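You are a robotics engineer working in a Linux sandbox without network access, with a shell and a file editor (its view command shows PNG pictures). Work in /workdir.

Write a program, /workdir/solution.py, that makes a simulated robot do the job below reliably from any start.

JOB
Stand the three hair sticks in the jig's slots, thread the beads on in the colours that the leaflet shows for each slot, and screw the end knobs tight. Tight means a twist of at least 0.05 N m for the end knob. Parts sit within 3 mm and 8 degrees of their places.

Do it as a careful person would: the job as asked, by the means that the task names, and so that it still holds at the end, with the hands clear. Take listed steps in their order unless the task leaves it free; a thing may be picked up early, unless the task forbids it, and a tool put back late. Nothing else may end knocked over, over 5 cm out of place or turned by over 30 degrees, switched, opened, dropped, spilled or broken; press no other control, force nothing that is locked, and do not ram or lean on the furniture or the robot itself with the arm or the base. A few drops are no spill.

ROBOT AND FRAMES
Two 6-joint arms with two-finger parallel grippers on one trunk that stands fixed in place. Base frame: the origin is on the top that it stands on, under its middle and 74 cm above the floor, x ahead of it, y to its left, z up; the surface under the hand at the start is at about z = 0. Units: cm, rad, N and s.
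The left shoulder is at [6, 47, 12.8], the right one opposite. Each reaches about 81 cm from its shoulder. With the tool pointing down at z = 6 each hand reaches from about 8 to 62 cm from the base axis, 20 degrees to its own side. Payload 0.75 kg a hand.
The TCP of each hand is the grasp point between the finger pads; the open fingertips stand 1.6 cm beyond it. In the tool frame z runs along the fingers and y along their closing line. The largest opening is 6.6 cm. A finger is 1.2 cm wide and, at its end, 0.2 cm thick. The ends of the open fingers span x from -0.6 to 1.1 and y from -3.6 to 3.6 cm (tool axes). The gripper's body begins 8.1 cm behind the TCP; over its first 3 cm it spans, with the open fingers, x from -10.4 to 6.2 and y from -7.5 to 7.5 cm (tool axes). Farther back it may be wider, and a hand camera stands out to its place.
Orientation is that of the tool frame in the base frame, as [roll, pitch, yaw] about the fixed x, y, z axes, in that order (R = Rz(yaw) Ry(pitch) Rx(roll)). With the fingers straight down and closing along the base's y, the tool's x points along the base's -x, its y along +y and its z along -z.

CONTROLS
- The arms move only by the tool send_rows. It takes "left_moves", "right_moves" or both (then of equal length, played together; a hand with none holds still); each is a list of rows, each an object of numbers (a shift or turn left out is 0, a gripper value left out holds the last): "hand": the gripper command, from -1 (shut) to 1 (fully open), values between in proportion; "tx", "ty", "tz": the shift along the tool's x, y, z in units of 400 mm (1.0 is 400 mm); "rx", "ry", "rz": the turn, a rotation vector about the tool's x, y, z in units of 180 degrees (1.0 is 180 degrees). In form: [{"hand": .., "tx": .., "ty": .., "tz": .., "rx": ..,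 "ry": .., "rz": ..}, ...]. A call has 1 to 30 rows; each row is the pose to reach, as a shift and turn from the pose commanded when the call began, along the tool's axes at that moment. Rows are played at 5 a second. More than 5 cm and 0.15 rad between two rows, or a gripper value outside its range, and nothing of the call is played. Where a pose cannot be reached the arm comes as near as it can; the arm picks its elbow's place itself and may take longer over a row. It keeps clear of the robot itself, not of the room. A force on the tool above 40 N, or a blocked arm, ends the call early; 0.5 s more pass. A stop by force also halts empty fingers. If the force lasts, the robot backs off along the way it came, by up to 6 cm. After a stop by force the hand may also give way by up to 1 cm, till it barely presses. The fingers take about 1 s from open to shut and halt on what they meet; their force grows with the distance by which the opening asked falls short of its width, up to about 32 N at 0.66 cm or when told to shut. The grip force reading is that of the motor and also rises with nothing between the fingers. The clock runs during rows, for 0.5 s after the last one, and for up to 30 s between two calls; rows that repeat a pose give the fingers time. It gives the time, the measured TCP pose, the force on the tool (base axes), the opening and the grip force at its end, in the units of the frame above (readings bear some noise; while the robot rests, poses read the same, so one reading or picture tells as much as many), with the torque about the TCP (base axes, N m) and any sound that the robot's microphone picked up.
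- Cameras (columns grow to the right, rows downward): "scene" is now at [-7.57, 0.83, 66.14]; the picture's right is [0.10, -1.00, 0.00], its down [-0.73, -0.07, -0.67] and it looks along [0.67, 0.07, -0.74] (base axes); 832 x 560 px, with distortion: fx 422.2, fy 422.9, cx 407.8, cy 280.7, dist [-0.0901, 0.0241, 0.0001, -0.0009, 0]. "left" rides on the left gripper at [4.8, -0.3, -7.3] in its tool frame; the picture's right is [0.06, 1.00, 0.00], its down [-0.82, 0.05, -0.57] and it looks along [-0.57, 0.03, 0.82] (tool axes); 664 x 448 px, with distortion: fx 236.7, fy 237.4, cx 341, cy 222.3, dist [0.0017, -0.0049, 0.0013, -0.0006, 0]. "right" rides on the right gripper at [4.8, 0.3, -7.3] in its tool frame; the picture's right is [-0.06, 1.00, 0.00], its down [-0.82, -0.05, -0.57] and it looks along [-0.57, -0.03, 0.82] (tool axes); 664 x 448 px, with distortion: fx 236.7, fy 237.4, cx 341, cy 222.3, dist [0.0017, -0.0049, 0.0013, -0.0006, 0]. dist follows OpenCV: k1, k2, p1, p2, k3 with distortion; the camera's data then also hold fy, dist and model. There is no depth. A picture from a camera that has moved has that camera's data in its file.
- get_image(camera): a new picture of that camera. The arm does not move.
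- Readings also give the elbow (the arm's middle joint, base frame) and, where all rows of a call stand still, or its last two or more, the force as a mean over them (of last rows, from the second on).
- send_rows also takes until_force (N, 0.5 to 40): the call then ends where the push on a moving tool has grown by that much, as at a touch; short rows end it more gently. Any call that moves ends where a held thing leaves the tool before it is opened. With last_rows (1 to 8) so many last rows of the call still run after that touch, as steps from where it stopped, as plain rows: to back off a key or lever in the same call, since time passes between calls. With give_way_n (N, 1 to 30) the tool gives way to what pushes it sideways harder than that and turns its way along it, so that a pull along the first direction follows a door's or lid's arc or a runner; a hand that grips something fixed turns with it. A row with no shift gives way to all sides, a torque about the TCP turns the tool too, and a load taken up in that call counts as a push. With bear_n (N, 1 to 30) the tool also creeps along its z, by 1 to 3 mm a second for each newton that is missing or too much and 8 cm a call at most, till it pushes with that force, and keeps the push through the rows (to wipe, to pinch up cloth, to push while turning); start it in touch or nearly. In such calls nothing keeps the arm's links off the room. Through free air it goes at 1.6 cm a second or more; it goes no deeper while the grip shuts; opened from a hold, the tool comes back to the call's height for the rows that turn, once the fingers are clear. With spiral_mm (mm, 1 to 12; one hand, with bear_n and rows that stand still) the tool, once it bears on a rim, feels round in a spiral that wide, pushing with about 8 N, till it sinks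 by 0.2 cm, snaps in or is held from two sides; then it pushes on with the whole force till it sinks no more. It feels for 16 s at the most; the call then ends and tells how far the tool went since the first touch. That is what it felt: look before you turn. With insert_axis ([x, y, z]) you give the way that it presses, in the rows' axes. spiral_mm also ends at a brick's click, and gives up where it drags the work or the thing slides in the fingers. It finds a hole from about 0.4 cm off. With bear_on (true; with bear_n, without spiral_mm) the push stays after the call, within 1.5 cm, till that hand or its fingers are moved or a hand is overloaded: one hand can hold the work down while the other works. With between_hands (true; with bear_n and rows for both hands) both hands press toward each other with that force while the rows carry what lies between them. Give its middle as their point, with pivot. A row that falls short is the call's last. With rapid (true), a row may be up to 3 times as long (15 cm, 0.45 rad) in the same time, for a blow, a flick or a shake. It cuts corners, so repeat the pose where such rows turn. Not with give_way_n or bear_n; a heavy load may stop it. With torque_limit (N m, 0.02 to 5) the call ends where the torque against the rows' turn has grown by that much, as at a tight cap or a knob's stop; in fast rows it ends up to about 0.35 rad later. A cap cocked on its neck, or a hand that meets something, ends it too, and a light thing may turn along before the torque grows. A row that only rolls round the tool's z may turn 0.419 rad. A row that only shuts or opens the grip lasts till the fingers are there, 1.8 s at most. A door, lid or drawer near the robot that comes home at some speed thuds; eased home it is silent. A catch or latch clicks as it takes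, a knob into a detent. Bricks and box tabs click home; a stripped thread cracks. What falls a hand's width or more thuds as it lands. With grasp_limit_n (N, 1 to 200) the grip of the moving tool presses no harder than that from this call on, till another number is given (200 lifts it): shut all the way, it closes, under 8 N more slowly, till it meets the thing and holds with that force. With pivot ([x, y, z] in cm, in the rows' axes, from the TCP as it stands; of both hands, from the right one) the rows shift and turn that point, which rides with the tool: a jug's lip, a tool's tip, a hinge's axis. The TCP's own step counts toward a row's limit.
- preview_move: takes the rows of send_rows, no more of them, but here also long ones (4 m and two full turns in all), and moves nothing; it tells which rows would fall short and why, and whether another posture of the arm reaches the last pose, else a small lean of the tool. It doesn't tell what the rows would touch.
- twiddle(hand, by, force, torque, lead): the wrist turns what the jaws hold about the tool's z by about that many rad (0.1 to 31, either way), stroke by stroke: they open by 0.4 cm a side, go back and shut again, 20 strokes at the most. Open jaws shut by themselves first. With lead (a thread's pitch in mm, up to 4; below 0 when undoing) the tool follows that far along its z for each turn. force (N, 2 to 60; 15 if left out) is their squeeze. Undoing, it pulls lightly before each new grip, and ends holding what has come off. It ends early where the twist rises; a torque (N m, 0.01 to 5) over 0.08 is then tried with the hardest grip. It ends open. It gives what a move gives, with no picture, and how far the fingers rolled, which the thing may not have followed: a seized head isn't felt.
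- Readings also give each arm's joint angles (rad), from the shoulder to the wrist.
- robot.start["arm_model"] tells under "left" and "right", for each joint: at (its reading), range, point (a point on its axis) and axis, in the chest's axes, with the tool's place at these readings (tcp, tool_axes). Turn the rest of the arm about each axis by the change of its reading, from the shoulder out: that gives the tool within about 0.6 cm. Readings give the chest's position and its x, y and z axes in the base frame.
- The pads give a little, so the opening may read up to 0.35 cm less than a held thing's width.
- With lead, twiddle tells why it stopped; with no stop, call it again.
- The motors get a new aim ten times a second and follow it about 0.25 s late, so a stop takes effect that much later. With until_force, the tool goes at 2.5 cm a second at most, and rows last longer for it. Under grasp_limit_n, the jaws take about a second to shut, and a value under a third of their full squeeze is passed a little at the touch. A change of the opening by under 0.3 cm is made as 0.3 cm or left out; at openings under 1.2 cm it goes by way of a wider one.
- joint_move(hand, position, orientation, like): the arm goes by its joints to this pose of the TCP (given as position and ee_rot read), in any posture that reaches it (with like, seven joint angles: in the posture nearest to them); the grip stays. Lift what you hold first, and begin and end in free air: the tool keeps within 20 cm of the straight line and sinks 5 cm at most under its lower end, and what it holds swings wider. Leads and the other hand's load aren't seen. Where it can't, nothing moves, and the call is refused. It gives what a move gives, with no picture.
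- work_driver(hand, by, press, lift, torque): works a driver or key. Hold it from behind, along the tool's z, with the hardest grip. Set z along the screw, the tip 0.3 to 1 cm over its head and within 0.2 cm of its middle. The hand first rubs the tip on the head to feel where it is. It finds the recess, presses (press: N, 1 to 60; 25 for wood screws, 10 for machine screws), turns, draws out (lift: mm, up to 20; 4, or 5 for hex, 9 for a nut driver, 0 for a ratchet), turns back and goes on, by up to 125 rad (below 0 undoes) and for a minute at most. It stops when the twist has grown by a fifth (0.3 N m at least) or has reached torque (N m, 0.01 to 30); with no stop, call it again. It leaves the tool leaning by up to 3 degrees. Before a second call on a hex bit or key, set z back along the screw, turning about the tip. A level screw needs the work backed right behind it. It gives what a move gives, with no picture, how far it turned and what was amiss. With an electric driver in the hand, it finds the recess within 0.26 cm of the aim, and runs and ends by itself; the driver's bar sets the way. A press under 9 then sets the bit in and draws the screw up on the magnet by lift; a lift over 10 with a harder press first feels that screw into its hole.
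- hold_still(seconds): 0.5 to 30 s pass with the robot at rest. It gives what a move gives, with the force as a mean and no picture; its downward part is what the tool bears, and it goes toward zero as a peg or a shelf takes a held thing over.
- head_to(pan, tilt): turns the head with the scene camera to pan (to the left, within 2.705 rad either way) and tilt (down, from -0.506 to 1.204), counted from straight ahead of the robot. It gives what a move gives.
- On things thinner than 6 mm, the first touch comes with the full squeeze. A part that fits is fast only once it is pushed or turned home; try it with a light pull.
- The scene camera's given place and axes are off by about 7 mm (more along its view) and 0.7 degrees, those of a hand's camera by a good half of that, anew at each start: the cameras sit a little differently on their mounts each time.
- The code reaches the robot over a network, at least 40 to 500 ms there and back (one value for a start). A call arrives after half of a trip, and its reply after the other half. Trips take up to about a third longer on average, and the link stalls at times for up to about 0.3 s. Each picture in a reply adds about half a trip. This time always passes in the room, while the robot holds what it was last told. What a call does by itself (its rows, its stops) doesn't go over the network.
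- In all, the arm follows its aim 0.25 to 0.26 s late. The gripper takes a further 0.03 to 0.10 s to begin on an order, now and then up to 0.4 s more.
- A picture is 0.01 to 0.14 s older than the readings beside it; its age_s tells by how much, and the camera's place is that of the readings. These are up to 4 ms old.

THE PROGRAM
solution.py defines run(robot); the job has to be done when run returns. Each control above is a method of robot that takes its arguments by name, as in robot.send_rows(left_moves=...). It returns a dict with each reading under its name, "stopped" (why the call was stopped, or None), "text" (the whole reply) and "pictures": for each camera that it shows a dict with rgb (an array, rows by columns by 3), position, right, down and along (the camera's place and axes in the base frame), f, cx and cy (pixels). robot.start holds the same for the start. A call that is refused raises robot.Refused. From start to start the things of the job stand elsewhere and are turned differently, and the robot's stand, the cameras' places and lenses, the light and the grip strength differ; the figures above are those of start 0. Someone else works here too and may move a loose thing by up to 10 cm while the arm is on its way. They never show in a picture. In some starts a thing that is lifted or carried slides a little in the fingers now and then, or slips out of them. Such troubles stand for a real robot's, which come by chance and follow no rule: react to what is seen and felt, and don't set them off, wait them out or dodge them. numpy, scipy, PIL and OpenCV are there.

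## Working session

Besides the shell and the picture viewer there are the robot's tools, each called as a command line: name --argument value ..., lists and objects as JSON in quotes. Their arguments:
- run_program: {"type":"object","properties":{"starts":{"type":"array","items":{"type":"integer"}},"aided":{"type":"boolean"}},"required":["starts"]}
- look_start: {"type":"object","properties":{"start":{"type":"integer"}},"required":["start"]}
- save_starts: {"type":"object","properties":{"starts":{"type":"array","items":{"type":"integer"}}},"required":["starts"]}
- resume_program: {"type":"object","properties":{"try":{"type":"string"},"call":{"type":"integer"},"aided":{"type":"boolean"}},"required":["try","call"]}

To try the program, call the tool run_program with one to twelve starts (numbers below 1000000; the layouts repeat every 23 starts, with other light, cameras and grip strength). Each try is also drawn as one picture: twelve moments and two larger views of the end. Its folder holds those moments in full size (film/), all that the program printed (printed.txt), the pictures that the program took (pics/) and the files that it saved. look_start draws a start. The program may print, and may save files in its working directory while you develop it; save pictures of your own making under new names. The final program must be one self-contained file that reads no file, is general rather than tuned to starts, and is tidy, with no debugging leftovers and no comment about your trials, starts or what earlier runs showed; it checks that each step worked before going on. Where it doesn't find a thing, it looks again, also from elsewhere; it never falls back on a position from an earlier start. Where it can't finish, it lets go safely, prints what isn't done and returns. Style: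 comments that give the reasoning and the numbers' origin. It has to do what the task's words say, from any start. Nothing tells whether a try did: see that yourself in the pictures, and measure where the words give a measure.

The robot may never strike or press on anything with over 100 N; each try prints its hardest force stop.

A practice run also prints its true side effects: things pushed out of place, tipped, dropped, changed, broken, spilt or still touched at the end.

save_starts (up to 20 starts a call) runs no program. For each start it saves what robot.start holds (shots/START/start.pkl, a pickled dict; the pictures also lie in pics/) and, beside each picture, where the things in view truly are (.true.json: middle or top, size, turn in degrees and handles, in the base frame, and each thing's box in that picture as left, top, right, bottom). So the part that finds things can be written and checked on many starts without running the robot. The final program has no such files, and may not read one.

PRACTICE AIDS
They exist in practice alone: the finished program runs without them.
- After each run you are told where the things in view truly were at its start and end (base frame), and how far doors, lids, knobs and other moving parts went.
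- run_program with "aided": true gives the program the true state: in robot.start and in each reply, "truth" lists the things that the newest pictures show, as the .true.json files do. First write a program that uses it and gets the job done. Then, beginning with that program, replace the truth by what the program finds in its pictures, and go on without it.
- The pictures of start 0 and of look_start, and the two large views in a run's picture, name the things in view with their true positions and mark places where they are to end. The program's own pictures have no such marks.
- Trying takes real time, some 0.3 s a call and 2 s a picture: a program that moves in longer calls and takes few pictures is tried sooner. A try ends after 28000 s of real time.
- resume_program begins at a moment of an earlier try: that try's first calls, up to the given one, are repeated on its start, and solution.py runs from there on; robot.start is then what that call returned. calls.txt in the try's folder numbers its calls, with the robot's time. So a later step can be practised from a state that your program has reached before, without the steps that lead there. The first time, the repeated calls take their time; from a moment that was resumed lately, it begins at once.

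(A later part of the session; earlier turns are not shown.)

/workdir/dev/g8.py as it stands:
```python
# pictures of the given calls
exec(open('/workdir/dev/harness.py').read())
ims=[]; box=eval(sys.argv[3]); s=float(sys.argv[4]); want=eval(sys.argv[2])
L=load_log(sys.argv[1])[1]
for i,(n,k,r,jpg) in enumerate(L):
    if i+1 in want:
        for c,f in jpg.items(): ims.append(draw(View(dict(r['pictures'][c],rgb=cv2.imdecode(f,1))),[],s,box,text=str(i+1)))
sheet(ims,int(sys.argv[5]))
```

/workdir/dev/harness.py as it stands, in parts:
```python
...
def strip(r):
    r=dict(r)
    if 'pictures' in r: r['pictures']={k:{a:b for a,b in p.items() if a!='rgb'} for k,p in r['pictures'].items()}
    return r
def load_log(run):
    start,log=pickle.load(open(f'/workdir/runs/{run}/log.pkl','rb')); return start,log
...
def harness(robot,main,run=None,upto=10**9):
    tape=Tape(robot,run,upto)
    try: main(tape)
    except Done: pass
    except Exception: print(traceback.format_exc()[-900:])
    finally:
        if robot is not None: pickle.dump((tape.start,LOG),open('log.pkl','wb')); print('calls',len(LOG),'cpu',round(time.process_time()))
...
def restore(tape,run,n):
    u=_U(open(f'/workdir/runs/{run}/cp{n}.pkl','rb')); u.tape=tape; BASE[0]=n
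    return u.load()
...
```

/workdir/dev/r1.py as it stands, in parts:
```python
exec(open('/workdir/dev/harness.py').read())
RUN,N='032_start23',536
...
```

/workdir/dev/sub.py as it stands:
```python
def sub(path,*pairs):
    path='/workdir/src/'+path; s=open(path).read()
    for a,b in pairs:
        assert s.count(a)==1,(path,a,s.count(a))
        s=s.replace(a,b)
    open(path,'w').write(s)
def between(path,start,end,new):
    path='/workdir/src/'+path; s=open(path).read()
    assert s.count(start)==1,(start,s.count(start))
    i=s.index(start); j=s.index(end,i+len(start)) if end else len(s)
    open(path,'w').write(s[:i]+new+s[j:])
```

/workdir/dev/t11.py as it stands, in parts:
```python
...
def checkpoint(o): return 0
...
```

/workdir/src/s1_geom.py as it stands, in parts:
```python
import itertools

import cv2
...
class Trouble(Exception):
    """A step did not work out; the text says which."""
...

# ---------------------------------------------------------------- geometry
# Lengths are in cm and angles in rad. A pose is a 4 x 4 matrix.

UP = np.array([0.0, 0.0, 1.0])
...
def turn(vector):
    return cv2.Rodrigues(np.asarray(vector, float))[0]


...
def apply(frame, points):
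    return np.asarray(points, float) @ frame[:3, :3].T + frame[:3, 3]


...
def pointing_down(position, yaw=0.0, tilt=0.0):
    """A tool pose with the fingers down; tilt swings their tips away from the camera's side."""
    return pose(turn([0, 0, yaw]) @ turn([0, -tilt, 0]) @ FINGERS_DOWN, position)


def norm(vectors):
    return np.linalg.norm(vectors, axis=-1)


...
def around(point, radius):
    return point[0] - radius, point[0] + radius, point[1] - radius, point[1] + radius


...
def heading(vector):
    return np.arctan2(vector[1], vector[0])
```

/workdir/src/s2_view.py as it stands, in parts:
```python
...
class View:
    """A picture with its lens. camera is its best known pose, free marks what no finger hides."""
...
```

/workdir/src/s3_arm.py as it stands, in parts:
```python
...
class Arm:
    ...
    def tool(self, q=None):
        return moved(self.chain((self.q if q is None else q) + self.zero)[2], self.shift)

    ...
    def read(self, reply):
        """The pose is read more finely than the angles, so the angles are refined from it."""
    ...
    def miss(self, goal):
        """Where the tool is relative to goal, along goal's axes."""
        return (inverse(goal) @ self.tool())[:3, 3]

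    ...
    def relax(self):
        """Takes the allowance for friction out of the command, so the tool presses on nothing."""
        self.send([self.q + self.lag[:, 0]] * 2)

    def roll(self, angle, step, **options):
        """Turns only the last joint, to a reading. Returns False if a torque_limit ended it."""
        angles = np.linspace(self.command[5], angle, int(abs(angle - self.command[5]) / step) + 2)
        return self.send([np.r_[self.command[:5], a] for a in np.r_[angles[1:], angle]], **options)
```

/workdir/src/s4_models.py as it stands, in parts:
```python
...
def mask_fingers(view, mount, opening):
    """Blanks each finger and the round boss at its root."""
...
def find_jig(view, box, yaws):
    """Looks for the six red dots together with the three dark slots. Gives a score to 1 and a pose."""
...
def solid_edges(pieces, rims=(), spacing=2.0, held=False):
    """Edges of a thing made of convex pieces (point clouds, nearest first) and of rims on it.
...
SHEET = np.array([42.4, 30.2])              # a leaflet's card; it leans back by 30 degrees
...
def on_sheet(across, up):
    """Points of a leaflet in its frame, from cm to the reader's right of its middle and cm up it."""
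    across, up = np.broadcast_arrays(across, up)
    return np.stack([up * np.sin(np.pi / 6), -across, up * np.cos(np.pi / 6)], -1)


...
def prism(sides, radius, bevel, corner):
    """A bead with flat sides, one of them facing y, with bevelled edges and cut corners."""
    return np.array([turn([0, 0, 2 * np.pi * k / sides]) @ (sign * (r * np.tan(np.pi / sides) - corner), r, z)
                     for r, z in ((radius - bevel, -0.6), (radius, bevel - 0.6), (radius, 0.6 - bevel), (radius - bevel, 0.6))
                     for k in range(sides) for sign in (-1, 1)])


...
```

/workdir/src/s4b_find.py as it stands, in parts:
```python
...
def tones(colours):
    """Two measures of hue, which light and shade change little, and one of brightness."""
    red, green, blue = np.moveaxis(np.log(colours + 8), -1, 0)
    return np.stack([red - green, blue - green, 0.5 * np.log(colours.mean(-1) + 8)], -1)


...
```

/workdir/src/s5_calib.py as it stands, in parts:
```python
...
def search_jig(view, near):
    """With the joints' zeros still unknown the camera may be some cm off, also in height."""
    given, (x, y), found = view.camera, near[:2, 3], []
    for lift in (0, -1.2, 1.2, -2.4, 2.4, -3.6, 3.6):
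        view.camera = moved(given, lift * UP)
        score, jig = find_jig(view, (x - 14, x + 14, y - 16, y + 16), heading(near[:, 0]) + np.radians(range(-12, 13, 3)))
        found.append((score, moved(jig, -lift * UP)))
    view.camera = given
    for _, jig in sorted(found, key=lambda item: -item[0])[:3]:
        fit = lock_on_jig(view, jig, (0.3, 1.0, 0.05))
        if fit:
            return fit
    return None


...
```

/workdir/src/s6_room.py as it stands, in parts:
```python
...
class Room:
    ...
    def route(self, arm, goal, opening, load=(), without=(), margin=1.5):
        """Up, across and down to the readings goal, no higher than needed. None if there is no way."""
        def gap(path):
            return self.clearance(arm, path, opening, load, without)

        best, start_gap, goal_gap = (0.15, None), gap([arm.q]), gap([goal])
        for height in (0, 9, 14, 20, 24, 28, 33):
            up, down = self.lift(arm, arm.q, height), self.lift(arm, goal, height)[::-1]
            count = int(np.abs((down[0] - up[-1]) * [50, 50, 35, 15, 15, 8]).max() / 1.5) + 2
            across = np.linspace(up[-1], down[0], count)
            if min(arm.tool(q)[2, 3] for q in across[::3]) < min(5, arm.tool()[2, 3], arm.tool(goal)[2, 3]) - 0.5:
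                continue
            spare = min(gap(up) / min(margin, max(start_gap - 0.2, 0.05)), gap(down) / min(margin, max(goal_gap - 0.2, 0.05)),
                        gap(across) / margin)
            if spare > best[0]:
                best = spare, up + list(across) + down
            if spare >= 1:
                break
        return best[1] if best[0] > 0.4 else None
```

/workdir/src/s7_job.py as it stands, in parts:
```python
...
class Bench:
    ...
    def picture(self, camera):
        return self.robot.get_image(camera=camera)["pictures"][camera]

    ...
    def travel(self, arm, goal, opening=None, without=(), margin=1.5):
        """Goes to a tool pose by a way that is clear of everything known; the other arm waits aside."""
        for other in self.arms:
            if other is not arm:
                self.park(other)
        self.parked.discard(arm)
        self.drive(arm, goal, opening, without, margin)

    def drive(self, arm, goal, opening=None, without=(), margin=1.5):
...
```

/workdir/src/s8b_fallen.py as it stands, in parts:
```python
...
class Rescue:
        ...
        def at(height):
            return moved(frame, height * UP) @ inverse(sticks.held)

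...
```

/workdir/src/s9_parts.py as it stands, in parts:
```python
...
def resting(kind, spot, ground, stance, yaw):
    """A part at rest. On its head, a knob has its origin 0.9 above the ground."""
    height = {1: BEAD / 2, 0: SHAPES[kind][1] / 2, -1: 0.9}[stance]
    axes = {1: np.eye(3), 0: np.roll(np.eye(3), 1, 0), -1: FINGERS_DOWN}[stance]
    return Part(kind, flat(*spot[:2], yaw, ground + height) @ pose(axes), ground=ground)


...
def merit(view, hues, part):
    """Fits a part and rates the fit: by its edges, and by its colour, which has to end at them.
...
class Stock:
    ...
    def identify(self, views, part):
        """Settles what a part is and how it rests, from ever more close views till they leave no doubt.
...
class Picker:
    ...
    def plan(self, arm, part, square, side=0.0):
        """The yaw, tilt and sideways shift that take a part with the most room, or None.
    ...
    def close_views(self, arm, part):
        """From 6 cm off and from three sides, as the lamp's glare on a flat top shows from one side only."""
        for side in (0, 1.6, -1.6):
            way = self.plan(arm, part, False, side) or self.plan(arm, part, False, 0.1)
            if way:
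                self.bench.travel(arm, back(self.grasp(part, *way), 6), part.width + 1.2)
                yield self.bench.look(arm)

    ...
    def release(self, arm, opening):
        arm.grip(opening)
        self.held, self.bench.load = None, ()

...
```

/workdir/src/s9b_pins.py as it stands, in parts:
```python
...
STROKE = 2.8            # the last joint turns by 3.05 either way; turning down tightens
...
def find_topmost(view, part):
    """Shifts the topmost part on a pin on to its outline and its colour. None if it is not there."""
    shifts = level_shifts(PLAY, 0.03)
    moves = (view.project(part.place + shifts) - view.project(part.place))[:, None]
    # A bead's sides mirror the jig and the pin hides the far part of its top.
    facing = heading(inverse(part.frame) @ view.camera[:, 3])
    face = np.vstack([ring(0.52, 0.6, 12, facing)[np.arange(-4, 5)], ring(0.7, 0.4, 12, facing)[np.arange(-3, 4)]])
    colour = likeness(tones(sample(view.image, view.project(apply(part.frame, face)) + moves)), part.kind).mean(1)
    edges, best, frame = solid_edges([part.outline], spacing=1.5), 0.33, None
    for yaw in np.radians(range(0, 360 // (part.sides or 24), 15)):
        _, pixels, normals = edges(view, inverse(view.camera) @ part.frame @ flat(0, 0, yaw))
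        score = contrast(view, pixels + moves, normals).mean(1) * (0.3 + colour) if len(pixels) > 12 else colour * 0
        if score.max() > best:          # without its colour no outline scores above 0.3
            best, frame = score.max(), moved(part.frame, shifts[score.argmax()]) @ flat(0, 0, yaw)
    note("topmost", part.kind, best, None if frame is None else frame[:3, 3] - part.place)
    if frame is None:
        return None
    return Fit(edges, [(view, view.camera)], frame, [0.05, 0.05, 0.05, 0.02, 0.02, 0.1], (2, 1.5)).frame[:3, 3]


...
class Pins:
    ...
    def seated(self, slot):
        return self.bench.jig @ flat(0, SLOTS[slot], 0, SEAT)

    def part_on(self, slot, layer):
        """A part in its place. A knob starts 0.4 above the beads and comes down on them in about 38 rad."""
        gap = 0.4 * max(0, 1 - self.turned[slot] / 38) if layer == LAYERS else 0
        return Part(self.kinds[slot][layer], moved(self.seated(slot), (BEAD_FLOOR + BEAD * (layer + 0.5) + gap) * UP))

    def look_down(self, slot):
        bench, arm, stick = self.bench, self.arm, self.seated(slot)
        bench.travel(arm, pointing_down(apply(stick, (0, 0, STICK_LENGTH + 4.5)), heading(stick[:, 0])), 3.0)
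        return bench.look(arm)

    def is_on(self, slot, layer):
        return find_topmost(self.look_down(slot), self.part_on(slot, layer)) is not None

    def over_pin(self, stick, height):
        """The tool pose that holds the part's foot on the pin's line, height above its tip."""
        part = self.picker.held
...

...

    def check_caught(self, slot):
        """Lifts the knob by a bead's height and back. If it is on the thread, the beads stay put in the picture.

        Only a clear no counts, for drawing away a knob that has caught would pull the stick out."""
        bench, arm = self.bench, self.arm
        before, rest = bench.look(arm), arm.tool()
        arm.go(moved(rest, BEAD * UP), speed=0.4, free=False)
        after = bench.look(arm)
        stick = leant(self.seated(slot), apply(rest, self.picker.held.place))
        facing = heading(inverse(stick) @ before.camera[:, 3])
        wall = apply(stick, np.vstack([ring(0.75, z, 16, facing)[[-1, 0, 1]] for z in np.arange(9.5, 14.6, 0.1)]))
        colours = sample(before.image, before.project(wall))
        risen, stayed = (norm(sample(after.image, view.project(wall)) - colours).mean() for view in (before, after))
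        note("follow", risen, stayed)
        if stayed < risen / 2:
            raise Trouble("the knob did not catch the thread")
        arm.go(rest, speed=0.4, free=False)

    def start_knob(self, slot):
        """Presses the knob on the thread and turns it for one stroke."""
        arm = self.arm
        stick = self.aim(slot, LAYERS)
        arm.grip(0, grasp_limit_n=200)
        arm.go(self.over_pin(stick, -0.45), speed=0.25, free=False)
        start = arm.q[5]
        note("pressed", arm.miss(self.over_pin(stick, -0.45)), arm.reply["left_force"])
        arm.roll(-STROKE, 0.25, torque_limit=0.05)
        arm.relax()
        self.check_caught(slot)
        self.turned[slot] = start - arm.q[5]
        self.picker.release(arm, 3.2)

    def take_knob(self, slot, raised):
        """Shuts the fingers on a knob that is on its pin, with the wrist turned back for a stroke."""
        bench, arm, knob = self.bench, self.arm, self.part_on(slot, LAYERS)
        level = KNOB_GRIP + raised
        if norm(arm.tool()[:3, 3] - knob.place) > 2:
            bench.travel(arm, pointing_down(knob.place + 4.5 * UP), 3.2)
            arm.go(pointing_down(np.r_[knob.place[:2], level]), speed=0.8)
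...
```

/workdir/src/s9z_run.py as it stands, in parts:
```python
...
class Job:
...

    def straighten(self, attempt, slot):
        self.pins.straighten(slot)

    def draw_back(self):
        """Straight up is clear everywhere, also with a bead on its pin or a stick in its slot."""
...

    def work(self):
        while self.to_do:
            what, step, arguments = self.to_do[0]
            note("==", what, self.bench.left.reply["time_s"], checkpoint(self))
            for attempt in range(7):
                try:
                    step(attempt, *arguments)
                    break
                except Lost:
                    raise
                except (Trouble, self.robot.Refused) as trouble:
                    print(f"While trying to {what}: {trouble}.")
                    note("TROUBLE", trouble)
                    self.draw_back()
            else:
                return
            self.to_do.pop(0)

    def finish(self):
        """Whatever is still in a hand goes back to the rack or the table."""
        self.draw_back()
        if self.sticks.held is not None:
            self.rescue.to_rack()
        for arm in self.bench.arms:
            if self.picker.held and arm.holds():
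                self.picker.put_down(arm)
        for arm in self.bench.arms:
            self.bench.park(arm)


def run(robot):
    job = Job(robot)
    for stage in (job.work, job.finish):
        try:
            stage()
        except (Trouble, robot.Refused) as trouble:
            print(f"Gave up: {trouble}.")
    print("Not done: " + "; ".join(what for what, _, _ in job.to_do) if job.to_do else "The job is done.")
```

```bash
cd /workdir; grep -n -B6 -A5 "388| topmost" runs/029_start1/notes.txt | cut -c1-150; grep -E "\| stick 0\.[0-3]" runs/02[37]*/notes.txt runs/03[23]*/notes.txt | cut -c1-140; grep -E "\| standing 0\.[0-3]" runs/02[37]*/notes.txt runs/03[23]*/notes.txt; python dev/g8.py 029_start1 "(388,)" "(180,40,500,300)" 3 1
```

```text
118-373| fetch white white 0.86 [35. 33.] left [-0.26 0]
119-375|   is it white False 1.00 80 0.83 [ 0.01 -0.03  0.02] [ 0. -0.  1.]
120-378| close white 1.00 100 [0.02 0.01 0.08]
121-381| grip [ 0.08 -0.21 -0.01] 1.52 16.30
122-385| DROP white [30.88 24.7  21.31]
123-385| TROUBLE practice drop
124:388| topmost white 0.36 [ 0.52 -0.8   0.  ]
125-388| == thread bead 2 in slot 2 511.80 388
126-388| fetch yellow yellow 0.82 [39.8 -2.2] left [-1.05 0.15]
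127-390|   is it knob False 0.32 18 0.42 [ 0.19 -0.24  0.03] [ 0. -0.  1.]
128-390|   is it yellow False 0.99 79 0.36 [ 0.12 -0.16  0.01] [-0. -0.  1.]
129-393| close yellow 0.99 98 [0.01 0.04 0.05]
runs/023_start2/notes.txt:31| stick 0.37 61 0.42 [37.75 36.61 10.54] [-0.03  0.    1.  ]
runs/023_start3/notes.txt:91| stick 0.35 35 0.41 [37.97 12.17 10.92] [ 0.02 -0.    1.  ]
runs/027_start0/notes.txt:202| stick 0.11 10 0.00 [38.2  40.12 10.5 ] [-0.01 -0.01  1.  ]
runs/027_start0/notes.txt:245| stick 0.24 22 0.34 [37.08 40.89 10.51] [ 0.02 -0.01  1.  ]
runs/027_start0/notes.txt:248| stick 0.09 15 0.27 [36.45 41.06 10.52] [ 0.04 -0.01  1.  ]
runs/027_start0/notes.txt:253| stick 0.18 17 0.36 [37.03 40.77 10.51] [-0.01 -0.06  1.  ]
runs/027_start0/notes.txt:316| stick 0.00 0 0.00 [46.22 26.35  6.21] [ 0. -1. -0.]
runs/027_start0/notes.txt:321| stick 0.23 21 0.35 [37.02 40.93 10.5 ] [ 0.01 -0.    1.  ]
runs/027_start0/notes.txt:324| stick 0.13 21 0.27 [36.31 41.1  10.51] [ 0.   -0.01  1.  ]
runs/027_start0/notes.txt:360| stick 0.22 19 0.35 [36.98 40.96 10.51] [-0.03 -0.03  1.  ]
runs/027_start0/notes.txt:363| stick 0.10 17 0.26 [36.2  41.03 10.52] [-0.02 -0.03  1.  ]
runs/027_start0/notes.txt:393| stick 0.19 17 0.35 [37.09 40.82 10.51] [ 0.02 -0.01  1.  ]
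runs/027_start0/notes.txt:411| stick 0.24 23 0.35 [37.07 40.96 10.51] [ 0.   -0.07  1.  ]
runs/027_start0/notes.txt:414| stick 0.09 15 0.27 [36.29 40.95 10.52] [-0.   -0.07  1.  ]
runs/027_start11/notes.txt:28| stick 0.33 31 0.48 [27.98 44.42 10.51] [ 0.01 -0.01  1.  ]
runs/032_start23/notes.txt:28| stick 0.34 31 0.42 [28.23 40.56 10.5 ] [-0.03 -0.02  1.  ]
runs/032_start27/notes.txt:96| stick 0.34 32 0.42 [33.48 39.67 10.51] [0.02 0.02 1.  ]
runs/027_start0/notes.txt:200| standing 0.03 0.04
runs/027_start0/notes.txt:251| standing 0.02 0.06
runs/027_start0/notes.txt:319| standing 0.02 0.03
runs/027_start0/notes.txt:358| standing 0.02 0.03
runs/027_start0/notes.txt:391| standing 0.04 0.04
runs/027_start0/notes.txt:409| standing 0.02 0.04
runs/032_start30/notes.txt:157| standing 0.32 0.43
```

View /workdir/v/a.png

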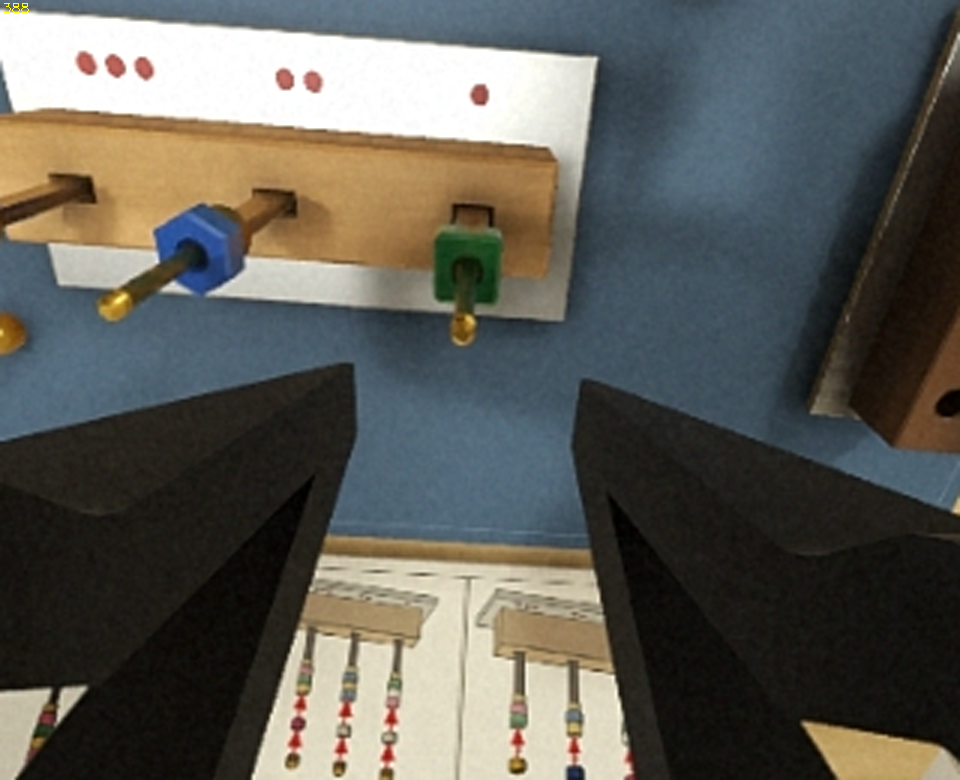

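```bash
cd /workdir; cat > dev/z5.py <<'E'
exec(open('/workdir/dev/harness.py').read())
import collections
src=open('/workdir/src/s9b_pins.py').read()
import re
exec(re.sub(r'edges, best, frame = solid_edges\(\[part.outline\], spacing=1.5\), .*, None','edges, best, frame = solid_edges([part.outline], spacing=1.5), 0.0, None',src))
R=[]
def note(*w): R.append(w)
S=collections.defaultdict(list)
for run in sys.argv[1:]:
    L=load_log(run)[1]
    ns=sorted(int(f.split('cp')[-1][:-4]) for f in glob.glob(f'/workdir/runs/{run}/cp*.pkl'))
    prev=None
    for n in ns:
        try: job=restore(None,run,n)
        except Exception as e: continue
        if prev and 'thread' in prev[0] and L[n-1][0]=='get_image':
            slot,layer=prev[2]; arm=job.bench.left
            c,f=list(L[n-1][3].items())[0]
            v=View(dict(L[n-1][2]['pictures'][c],rgb=cv2.imdecode(f,1))); v.image*=job.bench.gains['left']; v.camera=arm.tool()@arm.mount
            mask_fingers(v,arm.mount,arm.width)
            for lay,what in ((layer,'present'),(layer+1,'absent')):
                part=job.pins.part_on(slot,lay); find_topmost(v,part); S[what,part.kind,slot,lay].append(R[-1][2])
        prev=job.to_do[0]
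for k,v in sorted(S.items()): print(k,len(v),'%.2f %.2f'%(min(v),max(v)))
E
timeout 550 python dev/z5.py 023_start2 023_start3 023_start8 023_start9 027_start5 027_start6 027_start7 027_start10 027_start11 032_start23 032_start24 032_start27 032_start30
```

```text
('absent', 'blue', 1, 2) 13 0.17 0.20
('absent', 'green', 2, 1) 13 0.15 0.17
('absent', 'knob', 0, 4) 13 0.22 0.28
('absent', 'knob', 1, 4) 12 0.25 0.29
('absent', 'knob', 2, 4) 12 0.19 0.35
('absent', 'pink', 0, 2) 13 0.20 0.24
('absent', 'pink', 2, 3) 13 0.19 0.22
('absent', 'white', 0, 1) 13 0.25 0.32
('absent', 'white', 0, 3) 13 0.24 0.35
('absent', 'white', 1, 3) 13 0.27 0.36
('absent', 'yellow', 1, 1) 13 0.19 0.22
('absent', 'yellow', 2, 2) 13 0.18 0.21
('present', 'blue', 1, 0) 13 0.48 0.66
('present', 'blue', 1, 2) 13 0.47 0.60
('present', 'green', 0, 0) 13 0.57 0.70
('present', 'green', 2, 1) 13 0.56 0.66
('present', 'pink', 0, 2) 13 0.68 0.76
('present', 'pink', 2, 0) 13 0.62 0.71
('present', 'pink', 2, 3) 12 0.65 0.77
('present', 'white', 0, 1) 13 0.63 0.85
('present', 'white', 0, 3) 13 0.75 0.91
('present', 'white', 1, 3) 12 0.78 0.95
('present', 'yellow', 1, 1) 13 0.47 0.65
('present', 'yellow', 2, 2) 13 0.51 0.70
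```

```bash
cd /workdir; cat > /tmp/e3.py <<'E'
exec(open('dev/sub.py').read())
sub('s9b_pins.py',
("""    edges, best, frame = solid_edges([part.outline], spacing=1.5), 0.33, None
""","""    # Without its colour no outline scores above 0.3; the white plate and the brass pin lend theirs some.
    best, frame = 0.48 if part.kind in ("white", "knob") else 0.33, None
    edges = solid_edges([part.outline], spacing=1.5)
"""),
("        if score.max() > best:          # without its colour no outline scores above 0.3\n","        if score.max() > best:\n"),
("""    def look_down(self, slot):
        bench, arm, stick = self.bench, self.arm, self.seated(slot)
        bench.travel(arm, pointing_down(apply(stick, (0, 0, STICK_LENGTH + 4.5)), heading(stick[:, 0])), 3.0)
""","""    def look_down(self, slot, yaw=0.0):
        bench, arm, stick = self.bench, self.arm, self.seated(slot)
        bench.travel(arm, pointing_down(apply(stick, (0, 0, STICK_LENGTH + 4.5)), heading(stick[:, 0]) + yaw), 3.0)
"""),
("""        return find_topmost(self.look_down(slot), self.part_on(slot, layer)) is not None
""","""        \"\"\"Glare can hide a colour from one side, so a no takes two looks.\"\"\"
        return any(find_topmost(self.look_down(slot, yaw), self.part_on(slot, layer)) is not None for yaw in (0, -0.8))
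"""),
("    def check_caught(self, slot):","    def has_caught(self, slot):"),
("""        if stayed < risen / 2:
            raise Trouble("the knob did not catch the thread")
        arm.go(rest, speed=0.4, free=False)
""","""        if stayed < risen / 2:
            return False
        arm.go(rest, speed=0.4, free=False)
        return True
"""),
("""        start = arm.q[5]
        note("pressed", arm.miss(self.over_pin(stick, -0.45)), arm.reply["left_force"])
        arm.roll(-STROKE, 0.25, torque_limit=0.05)
        arm.relax()
        self.check_caught(slot)
        self.turned[slot] = start - arm.q[5]
        self.picker.release(arm, 3.2)
""","""        note("pressed", arm.miss(self.over_pin(stick, -0.45)), arm.reply["left_force"])
        start, caught = arm.q[5], True
        try:
            arm.roll(-STROKE, 0.25, torque_limit=0.05)
            self.turned[slot] = start - arm.q[5]
            arm.relax()
            caught = self.has_caught(slot)
        finally:
            if caught:
                self.picker.release(arm, 3.2)
        if not caught:
            raise Trouble("the knob did not catch the thread")
"""))
between('s9z_run.py','    def work(self):','    def finish(self):','''    def work(self):
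        """A step that fails is tried again from a safe height, and takes up from how things then are."""
        while self.to_do:
            what, step, arguments = self.to_do[0]
            note("==", what, self.bench.left.reply["time_s"], checkpoint(self))
            for attempt in range(7):
                try:
                    if attempt:
                        self.draw_back()
                    step(attempt, *arguments)
                    break
                except Lost:
                    raise
                except (*MISHAPS, self.robot.Refused) as trouble:
                    print(f"While trying to {what}: {trouble}.")
                    note("TROUBLE", trouble, "" if isinstance(trouble, Trouble) else traceback.format_exc())
            else:
                raise Trouble(f"could not {what}")
            self.to_do.pop(0)

''')
sub('s9z_run.py',("        except (Trouble, robot.Refused) as trouble:","        except (*MISHAPS, robot.Refused) as trouble:"),
("    def straighten(self, attempt, slot):","    def straighten(self, _attempt, slot):"))
sub('s1_geom.py',('''import itertools
''','''"""Stands three hair sticks in the jig, threads the beads as the leaflet shows, and screws the knobs tight.

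The head's camera finds the jig, the rack and the leaflet. The joints read a few degrees off, so an arm
first learns its errors from views of the jig; the last millimetres of every step are then steered by its
own camera, which sees the fingers, what they hold and the goal in one picture. The left arm does the work;
the right one only brings in parts that lie too far away. Each step is checked, and one that has failed is
taken up again from what is seen: a thing that was moved or has slipped is searched for and picked up anew.
"""

import itertools
'''),
('''

# ---------------------------------------------------------------- geometry''','''

MISHAPS = (Trouble, ValueError, IndexError, cv2.error)      # a view that shows nothing can leave a fit without data


# ---------------------------------------------------------------- geometry'''))
E
python /tmp/e3.py; python dev/build.py; awk 'length>120{print FILENAME":"FNR": "$0}' src/*.py | grep -v "note(" 
```

```text
unused in straighten {'_attempt'}
unused attrs set()
unused consts ['MORPH_CLOSE', 'MORPH_BLACKHAT', 'INTER_LINEAR', 'BORDER_REPLICATE']
2356 lines; long: [670, 984, 1184, 1197, 1469, 1775, 1996]
src/s4_models.py:228:                      for r, z in ((radius - bevel, -0.6), (radius, bevel - 0.6), (radius, 0.6 - bevel), (radius - bevel, 0.6))
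src/s5_calib.py:34:         score, jig = find_jig(view, (x - 14, x + 14, y - 16, y + 16), heading(near[:, 0]) + np.radians(range(-12, 13, 3)))
src/s6_room.py:7:     axes = [np.linspace(low, high, int((high - low) / gap) + 2) for low, high in zip(np.multiply(half, [-1, -1, 0]), half)]
src/s6_room.py:117:             spare = min(gap(up) / min(margin, max(start_gap - 0.2, 0.05)), gap(down) / min(margin, max(goal_gap - 0.2, 0.05)),
src/s7_job.py:79:             self.drive(arm, pointing_down(arm.shoulder * [1, 1, 0] + ((14, 4, 30) if arm is self.left else (18, 12, 28))))
src/s7_job.py:121:         for spot in sorted(spots, key=lambda spot: norm(spot - arm.tool()[:3, 3]) + 10 * (spot[0] < self.jig[0, 3] - 15)):
src/s7_job.py:153:         card = on_sheet(*np.meshgrid(np.linspace(-0.5, 0.5, 28) * SHEET[0], np.linspace(0, 1, 20) * SHEET[1])).reshape(-1, 3)
src/s7b_leaflet.py:7: INKS = {"white": (0.04, -0.07), "pink": (0.86, 0.29), "yellow": (0.27, -0.97), "green": (-0.53, -0.43), "blue": (-0.27, 0.52)}
src/s7b_leaflet.py:20:     light, brass = np.clip(panel.mean(2) / 100 - 0.7, 0, 1), np.clip(np.minimum(-tones(panel)[..., 1] / 0.6, panel[..., 0] / 80), 0, 1)
src/s7b_leaflet.py:26:         cues = [at(brass, 0), at(brass, 1), at(light, -0.23), 1 - at(brass, 1.2), 1 - at(light, 1.25), 1 - at(light, 1.55),
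src/s7b_leaflet.py:47:     for distance, yaw, lean in ((17, 0, 0.5), (20, 0, 0.4), (18, -0.4, 0.5), (18, 0.4, 0.5), (23, 0, 0.3), (16, -0.2, 0.4)):
src/s8b_fallen.py:12:     brass = np.float32(np.clip(np.minimum(cv2.morphologyEx(yellow, cv2.MORPH_TOPHAT, np.ones((11, 11))), yellow) / 0.35, 0, 1))
src/s9_parts.py:82:                 trials = [resting(kind, first.place, near.ground, stance, yaw) for yaw in np.radians(range(0, period, 20))]
src/s9_parts.py:84:                 found[kind, stance] = max(((merit(view, hues, part), part) for part in trials[:5]), key=lambda pair: pair[0])
src/s9_parts.py:121:                     part.kind, part.frame, part.score, part.ground, part.sure = found.kind, found.frame, found.score, ground, False
src/s9_parts.py:349:                 way = stock.identify(self.close_views(arm, part), part) and part.kind == kind and self.plan(arm, part, square)
```

```bash
cd /workdir; cat > /tmp/e4.py <<'E'
exec(open('dev/sub.py').read())
sub('s4_models.py',("""    return np.array([turn([0, 0, 2 * np.pi * k / sides]) @ (sign * (r * np.tan(np.pi / sides) - corner), r, z)
                     for r, z in ((radius - bevel, -0.6), (radius, bevel - 0.6), (radius, 0.6 - bevel), (radius - bevel, 0.6))
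                     for k in range(sides) for sign in (-1, 1)])""",
"""    profile = (radius - bevel, -0.6), (radius, bevel - 0.6), (radius, 0.6 - bevel), (radius - bevel, 0.6)
    return np.array([turn([0, 0, 2 * np.pi * k / sides]) @ (sign * (r * np.tan(np.pi / sides) - corner), r, z)
                     for r, z in profile for k in range(sides) for sign in (-1, 1)])"""))
sub('s5_calib.py',("""    given, (x, y), found = view.camera, near[:2, 3], []
""","""    given, found, yaws = view.camera, [], heading(near[:, 0]) + np.radians(range(-12, 13, 3))
"""),("find_jig(view, (x - 14, x + 14, y - 16, y + 16), heading(near[:, 0]) + np.radians(range(-12, 13, 3)))","find_jig(view, around(near[:2, 3], 15), yaws)"))
sub('s6_room.py',("""    axes = [np.linspace(low, high, int((high - low) / gap) + 2) for low, high in zip(np.multiply(half, [-1, -1, 0]), half)]
""","""    lows = np.multiply(half, [-1, -1, 0])
    axes = [np.linspace(low, high, int((high - low) / gap) + 2) for low, high in zip(lows, half)]
"""),
("""        best, start_gap, goal_gap = (0.15, None), gap([arm.q]), gap([goal])
""","""        # Near its ends the way cannot have more room than they have.
        best, (up_margin, down_margin) = (0.4, None), np.clip([gap([arm.q]) - 0.2, gap([goal]) - 0.2], 0.05, margin)
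"""),
("""            spare = min(gap(up) / min(margin, max(start_gap - 0.2, 0.05)), gap(down) / min(margin, max(goal_gap - 0.2, 0.05)),
                        gap(across) / margin)
""","""            spare = min(gap(up) / up_margin, gap(across) / margin, gap(down) / down_margin)
"""),("        return best[1] if best[0] > 0.4 else None","        return best[1]"))
sub('s7_job.py',("""            self.drive(arm, pointing_down(arm.shoulder * [1, 1, 0] + ((14, 4, 30) if arm is self.left else (18, 12, 28))))
""","""            offset = (14, 4, 30) if arm is self.left else (18, 12, 28)
            self.drive(arm, pointing_down(arm.shoulder * [1, 1, 0] + offset))
"""),
("""        for spot in sorted(spots, key=lambda spot: norm(spot - arm.tool()[:3, 3]) + 10 * (spot[0] < self.jig[0, 3] - 15)):
""","""        for spot in spots[np.argsort(norm(spots - arm.tool()[:3, 3]) + 10 * (spots[:, 0] < self.jig[0, 3] - 15))]:
"""),
("""        card = on_sheet(*np.meshgrid(np.linspace(-0.5, 0.5, 28) * SHEET[0], np.linspace(0, 1, 20) * SHEET[1])).reshape(-1, 3)
""","""        grid = np.meshgrid(np.linspace(-0.5, 0.5, 28) * SHEET[0], np.linspace(0, 1, 20) * SHEET[1])
        card = on_sheet(*grid).reshape(-1, 3)
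"""))
sub('s7b_leaflet.py',(""""yellow": (0.27, -0.97), "green": (-0.53, -0.43), "blue": (-0.27, 0.52)}""",""""yellow": (0.27, -0.97),
        "green": (-0.53, -0.43), "blue": (-0.27, 0.52)}
# Distance, yaw and lean of views that show a drawn bead some 7 px wide or more.
LEAFLET_VIEWS = ((17, 0, 0.5), (20, 0, 0.4), (18, -0.4, 0.5), (18, 0.4, 0.5), (23, 0, 0.3), (16, -0.2, 0.4))"""),
("""    light, brass = np.clip(panel.mean(2) / 100 - 0.7, 0, 1), np.clip(np.minimum(-tones(panel)[..., 1] / 0.6, panel[..., 0] / 80), 0, 1)
""","""    light = np.clip(panel.mean(2) / 100 - 0.7, 0, 1)
    brass = np.clip(np.minimum(-tones(panel)[..., 1] / 0.6, panel[..., 0] / 80), 0, 1)
"""),
("""        cues = [at(brass, 0), at(brass, 1), at(light, -0.23), 1 - at(brass, 1.2), 1 - at(light, 1.25), 1 - at(light, 1.55),
                *(at(light, 1.35, side) for side in (-0.17, 0.17))]""",
"""        cues = [at(brass, 0), at(brass, 1), at(light, -0.23), 1 - at(brass, 1.2),
                1 - at(light, 1.25), 1 - at(light, 1.55), at(light, 1.35, -0.17), at(light, 1.35, 0.17)]"""),
("in ((17, 0, 0.5), (20, 0, 0.4), (18, -0.4, 0.5), (18, 0.4, 0.5), (23, 0, 0.3), (16, -0.2, 0.4)):","in LEAFLET_VIEWS:"),
("# Distance, yaw and lean of views that show a drawn bead some 7 px wide or more.","# Distance, yaw and lean of the views of the drawing: close, for a drawn bead is only half a cm high."))
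sub('s8b_fallen.py',("""    brass = np.float32(np.clip(np.minimum(cv2.morphologyEx(yellow, cv2.MORPH_TOPHAT, np.ones((11, 11))), yellow) / 0.35, 0, 1))
""","""    yellower = cv2.morphologyEx(yellow, cv2.MORPH_TOPHAT, np.ones((11, 11)))
    brass = np.float32(np.clip(np.minimum(yellower, yellow) / 0.35, 0, 1))
"""))
sub('s9_parts.py',("""                trials = [resting(kind, first.place, near.ground, stance, yaw) for yaw in np.radians(range(0, period, 20))]
""","""                yaws = np.radians(range(0, period, 20))
                trials = [resting(kind, first.place, near.ground, stance, yaw) for yaw in yaws]
"""),
("""                found[kind, stance] = max(((merit(view, hues, part), part) for part in trials[:5]), key=lambda pair: pair[0])
""","""                rated = [(merit(view, hues, part), part) for part in trials[:5]]
                found[kind, stance] = max(rated, key=lambda pair: pair[0])
"""),
("""                    part.kind, part.frame, part.score, part.ground, part.sure = found.kind, found.frame, found.score, ground, False
""","""                    part.kind, part.frame, part.ground = found.kind, found.frame, ground
                    part.score, part.sure = found.score, False
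"""),
("""                way = stock.identify(self.close_views(arm, part), part) and part.kind == kind and self.plan(arm, part, square)
""","""                found = stock.identify(self.close_views(arm, part), part)
                way = found and part.kind == kind and self.plan(arm, part, square)
"""))
E
python /tmp/e4.py; python dev/build.py; awk 'length>120{print FNR": "$0}' solution.py; cp dev/y1.py solution.py
```

```text
unused in straighten {'_attempt'}
unused attrs set()
unused consts ['MORPH_BLACKHAT', 'MORPH_CLOSE', 'INTER_LINEAR', 'BORDER_REPLICATE']
2368 lines; long: []
```

run_program --starts '[25,26,28,29,31,32]' --aided true

```text
start 25: the program ran to its end; ended at 1804 s after 1044 calls; force stops 0; side effects: none; picture: runs/034_start25/film.png
truly, at the start (base frame, cm): hair stick middle [38.3, 36.4, 8.6], turned -93.0 degrees; green bead middle [49.6, -0.8, 0.6], turned 63.0 degrees; white bead middle [24.4, 22.1, 0.6], turned -114.0 degrees; pink bead middle [42.0, -0.4, 0.6], turned 134.0 degrees; white bead middle [28.3, 18.6, 0.6], turned 84.0 degrees; hair stick middle [42.4, 34.6, 8.6], turned -158.0 degrees; blue bead middle [49.1, 3.4, 0.6], turned -91.0 degrees; yellow bead middle [28.2, -3.8, 0.6], turned -51.0 degrees; blue bead middle [30.1, 40.1, 0.6], turned -25.0 degrees; white bead middle [41.2, -7.5, 0.6], turned -85.0 degrees; hair stick middle [46.8, 32.4, 8.6], turned -48.0 degrees; pink bead middle [22.4, 13.5, 0.6], turned 87.0 degrees; green bead middle [30.6, 25.0, 0.6], turned -133.0 degrees; yellow bead middle [17.0, 20.9, 0.6], turned -35.0 degrees; pink bead middle [46.8, 14.4, 0.6], turned -41.0 degrees; end knob middle [48.0, 8.0, 0.7], turned -85.0 degrees
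truly, at the end (base frame, cm): hair stick middle [37.9, 11.2, 9.0], turned -90.0 degrees; green bead middle [37.9, 11.2, 13.2], turned 90.0 degrees; white bead middle [37.8, 22.8, 15.6], turned -58.0 degrees; pink bead middle [37.9, 22.8, 14.4], turned -125.0 degrees; white bead middle [37.9, 22.8, 13.2], turned 144.0 degrees; hair stick middle [37.9, 17.0, 9.0], turned -90.0 degrees; blue bead middle [37.8, 17.0, 14.4], turned 59.0 degrees; yellow bead middle [37.9, 17.0, 13.2], turned 28.0 degrees; blue bead middle [37.9, 17.0, 12.0], turned 7.0 degrees; white bead middle [37.7, 16.9, 15.6], turned -111.0 degrees; hair stick middle [37.9, 22.8, 9.0], turned -91.0 degrees; pink bead middle [37.8, 11.2, 15.6], turned 145.0 degrees; green bead middle [37.9, 22.8, 12.0], turned 1.0 degrees; yellow bead middle [37.9, 11.2, 14.4], turned 38.0 degrees; pink bead middle [37.9, 11.1, 12.0], turned -11.0 degrees; end knob middle [37.7, 11.2, 16.9], turned -62.0 degrees
The job is done.
calls 1044 cpu 53

start 26: the program ran to its end; ended at 1455 s after 922 calls; force stops 0; side effects: none; picture: runs/034_start26/film.png
truly, at the start (base frame, cm): hair stick middle [33.9, 39.5, 8.6], turned -70.0 degrees; green bead middle [53.2, -7.5, 0.6], turned 172.0 degrees; white bead middle [25.3, 31.6, 0.6], turned -149.0 degrees; pink bead middle [50.4, -0.6, 0.6], turned 169.0 degrees; white bead middle [49.8, 32.5, 0.6], turned 58.0 degrees; hair stick middle [38.5, 39.5, 8.6], turned -135.0 degrees; blue bead middle [19.3, 19.2, 0.6], turned 137.0 degrees; yellow bead middle [21.0, 5.3, 0.6], turned 48.0 degrees; blue bead middle [26.8, 25.5, 0.6], turned 172.0 degrees; white bead middle [27.3, -3.2, 0.6], turned -167.0 degrees; hair stick middle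 [43.4, 39.1, 8.6], turned -25.0 degrees; pink bead middle [49.9, 19.4, 0.6], turned 44.0 degrees; green bead middle [33.6, 0.9, 0.6], turned 114.0 degrees; yellow bead middle [19.9, 36.7, 0.6], turned 167.0 degrees; pink bead middle [47.9, 23.2, 0.6], turned 58.0 degrees; end knob middle [50.2, 15.3, 0.7], turned -63.0 degrees
truly, at the end (base frame, cm): hair stick middle [38.0, 11.2, 9.0], turned -91.0 degrees; green bead middle [38.1, 22.7, 12.0], turned -84.0 degrees; white bead middle [38.1, 22.7, 15.6], turned -115.0 degrees; pink bead middle [38.1, 11.1, 15.6], turned -132.0 degrees; white bead middle [38.1, 22.7, 13.2], turned -162.0 degrees; hair stick middle [37.9, 17.0, 9.0], turned -91.0 degrees; blue bead middle [37.8, 17.0, 14.4], turned -179.0 degrees; yellow bead middle [37.9, 17.1, 13.2], turned 121.0 degrees; blue bead middle [37.9, 17.1, 12.0], turned -119.0 degrees; white bead middle [37.8, 17.0, 15.6], turned -109.0 degrees; hair stick middle [38.0, 22.8, 9.0], turned -92.0 degrees; pink bead middle [38.1, 11.1, 12.0], turned 134.0 degrees; green bead middle [38.1, 11.1, 13.2], turned -177.0 degrees; yellow bead middle [38.1, 11.1, 14.4], turned -168.0 degrees; pink bead middle [38.1, 22.7, 14.4], turned 107.0 degrees; end knob middle [38.0, 22.8, 16.9], turned 63.0 degrees
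While trying to thread bead 3 in slot 3: the bead did not slide down the pin.
The job is done.
calls 922 cpu 42

start 28: the program ran to its end; ended at 1460 s after 883 calls; force stops 0; side effects: none; picture: runs/034_start28/film.png
truly, at the start (base frame, cm): hair stick middle [34.8, 40.7, 8.6], turned -60.0 degrees; green bead middle [22.9, 7.9, 0.6], turned 128.0 degrees; white bead middle [22.6, 12.7, 0.6], turned -113.0 degrees; pink bead middle [36.6, -3.3, 0.6], turned 58.0 degrees; hair stick middle [39.3, 41.4, 8.6], turned -125.0 degrees; blue bead middle [43.3, 5.0, 0.6], turned -159.0 degrees; yellow bead middle [19.6, -1.4, 0.6], turned -127.0 degrees; blue bead middle [17.6, 23.4, 0.6], turned 137.0 degrees; white bead middle [28.2, 0.8, 0.6], turned -29.0 degrees; hair stick middle [44.2, 42.0, 8.6], turned -15.0 degrees; pink bead middle [43.0, 20.8, 0.6], turned -98.0 degrees; green bead middle [16.6, 9.7, 0.6], turned 22.0 degrees; yellow bead middle [24.7, 37.1, 0.6], turned -142.0 degrees; pink bead middle [22.1, 29.9, 0.6], turned 122.0 degrees; end knob middle [44.3, 10.4, 0.7], turned 139.0 degrees; end knob middle [43.9, -1.4, 0.7], turned -76.0 degrees
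truly, at the end (base frame, cm): hair stick middle [32.9, 11.2, 9.0], turned -90.0 degrees; green bead middle [33.1, 22.8, 12.0], turned 180.0 degrees; white bead middle [33.1, 22.7, 15.6], turned -59.0 degrees; pink bead middle [33.1, 22.7, 14.4], turned -151.0 degrees; white bead middle [33.0, 16.9, 15.6], turned 122.0 degrees; hair stick middle [33.0, 17.0, 9.0], turned -91.0 degrees; blue bead middle [33.0, 16.9, 12.0], turned -60.0 degrees; yellow bead middle [33.1, 17.0, 13.2], turned -55.0 degrees; blue bead middle [33.0, 16.9, 14.4], turned 178.0 degrees; white bead middle [33.1, 22.7, 13.2], turned 29.0 degrees; hair stick middle [33.0, 22.8, 9.0], turned -91.0 degrees; pink bead middle [32.8, 11.2, 12.0], turned -58.0 degrees; green bead middle [32.8, 11.1, 13.2], turned 90.0 degrees; yellow bead middle [32.8, 11.1, 14.4], turned -112.0 degrees; pink bead middle [32.8, 11.1, 15.6], turned -178.0 degrees; end knob middle [32.8, 11.2, 16.9], turned -168.0 degrees
The job is done.
calls 883 cpu 42

start 29: the program ran to its end; ended at 1732 s after 909 calls; force stops 0; side effects: none; picture: runs/034_start29/film.png
truly, at the start (base frame, cm): hair stick middle [20.5, 38.4, 8.6], turned -50.0 degrees; green bead middle [43.8, 7.8, 0.6], turned -106.0 degrees; white bead middle [14.0, 29.3, 0.6], turned 111.0 degrees; pink bead middle [23.6, 0.2, 0.6], turned 147.0 degrees; white bead middle [36.2, 40.3, 0.6], turned -144.0 degrees; hair stick middle [24.8, 39.9, 8.6], turned -115.0 degrees; blue bead middle [44.6, 26.8, 0.6], turned -149.0 degrees; yellow bead middle [27.7, -3.6, 0.6], turned -66.0 degrees; blue bead middle [18.0, 16.6, 0.6], turned 43.0 degrees; white bead middle [34.2, 3.8, 0.6], turned 161.0 degrees; hair stick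 middle [29.6, 41.3, 8.6], turned -5.0 degrees; pink bead middle [24.1, 24.8, 0.6], turned 94.0 degrees; green bead middle [44.4, 19.0, 0.6], turned -133.0 degrees; yellow bead middle [25.8, 5.3, 0.6], turned -11.0 degrees; pink bead middle [20.7, 28.6, 0.6], turned 174.0 degrees; end knob middle [39.5, 2.0, 0.7], turned -74.0 degrees
truly, at the end (base frame, cm): hair stick middle [32.9, 11.1, 9.0], turned -92.0 degrees; green bead middle [32.9, 22.8, 12.0], turned 2.0 degrees; white bead middle [32.9, 22.8, 15.6], turned 171.0 degrees; pink bead middle [32.8, 11.1, 15.6], turned -142.0 degrees; white bead middle [33.0, 22.8, 13.2], turned -127.0 degrees; hair stick middle [32.9, 17.0, 9.0], turned -89.0 degrees; blue bead middle [32.9, 17.0, 14.4], turned -61.0 degrees; yellow bead middle [32.9, 17.0, 13.2], turned -16.0 degrees; blue bead middle [32.9, 16.9, 12.0], turned 126.0 degrees; white bead middle [32.9, 17.0, 15.6], turned 144.0 degrees; hair stick middle [33.0, 22.8, 9.0], turned -90.0 degrees; pink bead middle [32.9, 11.1, 12.0], turned 61.0 degrees; green bead middle [32.9, 11.1, 13.2], turned -2.0 degrees; yellow bead middle [32.8, 11.1, 14.4], turned 93.0 degrees; pink bead middle [32.9, 22.8, 14.4], turned -143.0 degrees; end knob middle [32.8, 17.0, 16.9], turned -38.0 degrees
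While trying to thread bead 4 in slot 1: the white part is no longer in place.
The job is done.
calls 909 cpu 39

start 31: the program ran to its end; ended at 1785 s after 945 calls; force stops 0; side effects: none; picture: runs/034_start31/film.png
truly, at the start (base frame, cm): hair stick middle [34.8, 41.4, 8.6], turned -51.0 degrees; green bead middle [15.6, 1.7, 0.6], turned 112.0 degrees; white bead middle [40.2, 23.9, 0.6], turned 164.0 degrees; pink bead middle [38.2, 0.4, 0.6], turned 99.0 degrees; white bead middle [22.1, -0.6, 0.6], turned -124.0 degrees; hair stick middle [39.1, 42.9, 8.6], turned -116.0 degrees; blue bead middle [23.5, 19.7, 0.6], turned -82.0 degrees; yellow bead middle [26.0, -0.6, 0.6], turned -98.0 degrees; blue bead middle [20.7, 23.4, 0.6], turned 122.0 degrees; white bead middle [46.3, -2.8, 0.6], turned -175.0 degrees; hair stick middle [43.9, 44.2, 8.6], turned -6.0 degrees; pink bead middle [19.7, 33.2, 0.6], turned 136.0 degrees; green bead middle [45.5, 21.4, 0.6], turned 84.0 degrees; yellow bead middle [27.9, 32.0, 0.6], turned -177.0 degrees; pink bead middle [20.9, 27.8, 0.6], turned -127.0 degrees; end knob middle [43.7, 9.1, 0.7], turned -101.0 degrees
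truly, at the end (base frame, cm): hair stick middle [32.9, 11.2, 9.0], turned -91.0 degrees; green bead middle [32.9, 11.2, 13.2], turned 177.0 degrees; white bead middle [33.0, 22.7, 13.2], turned -172.0 degrees; pink bead middle [32.8, 11.2, 12.0], turned 160.0 degrees; white bead middle [32.9, 17.0, 15.6], turned -63.0 degrees; hair stick middle [32.9, 17.0, 9.0], turned -90.0 degrees; blue bead middle [32.9, 17.0, 14.4], turned 53.0 degrees; yellow bead middle [32.9, 11.3, 14.4], turned -116.0 degrees; blue bead middle [32.9, 17.1, 12.0], turned 175.0 degrees; white bead middle [33.0, 22.7, 15.6], turned 141.0 degrees; hair stick middle [33.0, 22.8, 9.0], turned -89.0 degrees; pink bead middle [32.9, 11.3, 15.6], turned 165.0 degrees; green bead middle [33.0, 22.7, 12.0], turned 174.0 degrees; yellow bead middle [32.9, 17.1, 13.2], turned -153.0 degrees; pink bead middle [33.1, 22.7, 14.4], turned -90.0 degrees; end knob middle [33.0, 22.7, 16.9], turned -82.0 degrees
While trying to thread bead 3 in slot 2: the blue part is no longer in place.
While trying to thread bead 3 in slot 2: the blue part is no longer in place.
The job is done.
calls 945 cpu 40

start 32: the program ran to its end; ended at 1526 s after 1007 calls; force stops 0; side effects: none; picture: runs/034_start32/film.png
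truly, at the start (base frame, cm): hair stick middle [26.5, 32.0, 8.6], turned -58.0 degrees; green bead middle [45.8, 9.9, 0.6], turned 22.0 degrees; white bead middle [29.4, 41.8, 0.6], turned -162.0 degrees; pink bead middle [33.7, 2.6, 0.6], turned 165.0 degrees; white bead middle [41.0, 47.3, 0.6], turned 36.0 degrees; hair stick middle [31.0, 32.9, 8.6], turned -123.0 degrees; blue bead middle [28.0, 16.0, 0.6], turned 137.0 degrees; yellow bead middle [38.3, -4.1, 0.6], turned 142.0 degrees; blue bead middle [15.4, 11.2, 0.6], turned 150.0 degrees; white bead middle [54.4, -13.7, 0.6], turned 73.0 degrees; hair stick middle [35.8, 33.6, 8.6], turned -13.0 degrees; pink bead middle [19.6, 20.2, 0.6], turned -116.0 degrees; green bead middle [50.2, 27.1, 0.6], turned -59.0 degrees; yellow bead middle [23.7, 14.9, 0.6], turned -46.0 degrees; pink bead middle [45.3, 27.4, 0.6], turned -5.0 degrees; end knob middle [46.0, 21.9, 0.7], turned -23.0 degrees
truly, at the end (base frame, cm): hair stick middle [37.9, 11.2, 9.0], turned -89.0 degrees; green bead middle [37.8, 11.3, 13.2], turned 1.0 degrees; white bead middle [37.9, 22.9, 13.2], turned -167.0 degrees; pink bead middle [37.9, 22.9, 14.4], turned -119.0 degrees; white bead middle [37.8, 22.9, 15.6], turned 35.0 degrees; hair stick middle [37.9, 17.0, 9.0], turned -90.0 degrees; blue bead middle [37.9, 17.0, 12.0], turned -62.0 degrees; yellow bead middle [37.8, 17.0, 13.2], turned -151.0 degrees; blue bead middle [37.8, 17.0, 14.4], turned 174.0 degrees; white bead middle [37.8, 17.0, 15.6], turned -94.0 degrees; hair stick middle [37.9, 22.8, 9.0], turned 89.0 degrees; pink bead middle [37.8, 11.3, 15.6], turned -52.0 degrees; green bead middle [37.9, 22.8, 12.0], turned -177.0 degrees; yellow bead middle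 [37.9, 11.3, 14.4], turned 12.0 degrees; pink bead middle [37.9, 11.2, 12.0], turned 12.0 degrees; end knob middle [37.7, 11.3, 16.9], turned -60.0 degrees
While trying to thread bead 1 in slot 2: the blue part is no longer in place.
While trying to thread bead 1 in slot 2: the blue part is no longer in place.
While trying to thread bead 3 in slot 2: the blue part is no longer in place.
While trying to screw the knob tight in slot 3: the knob did not catch the thread.
The job is done.
calls 1007 cpu 48
```

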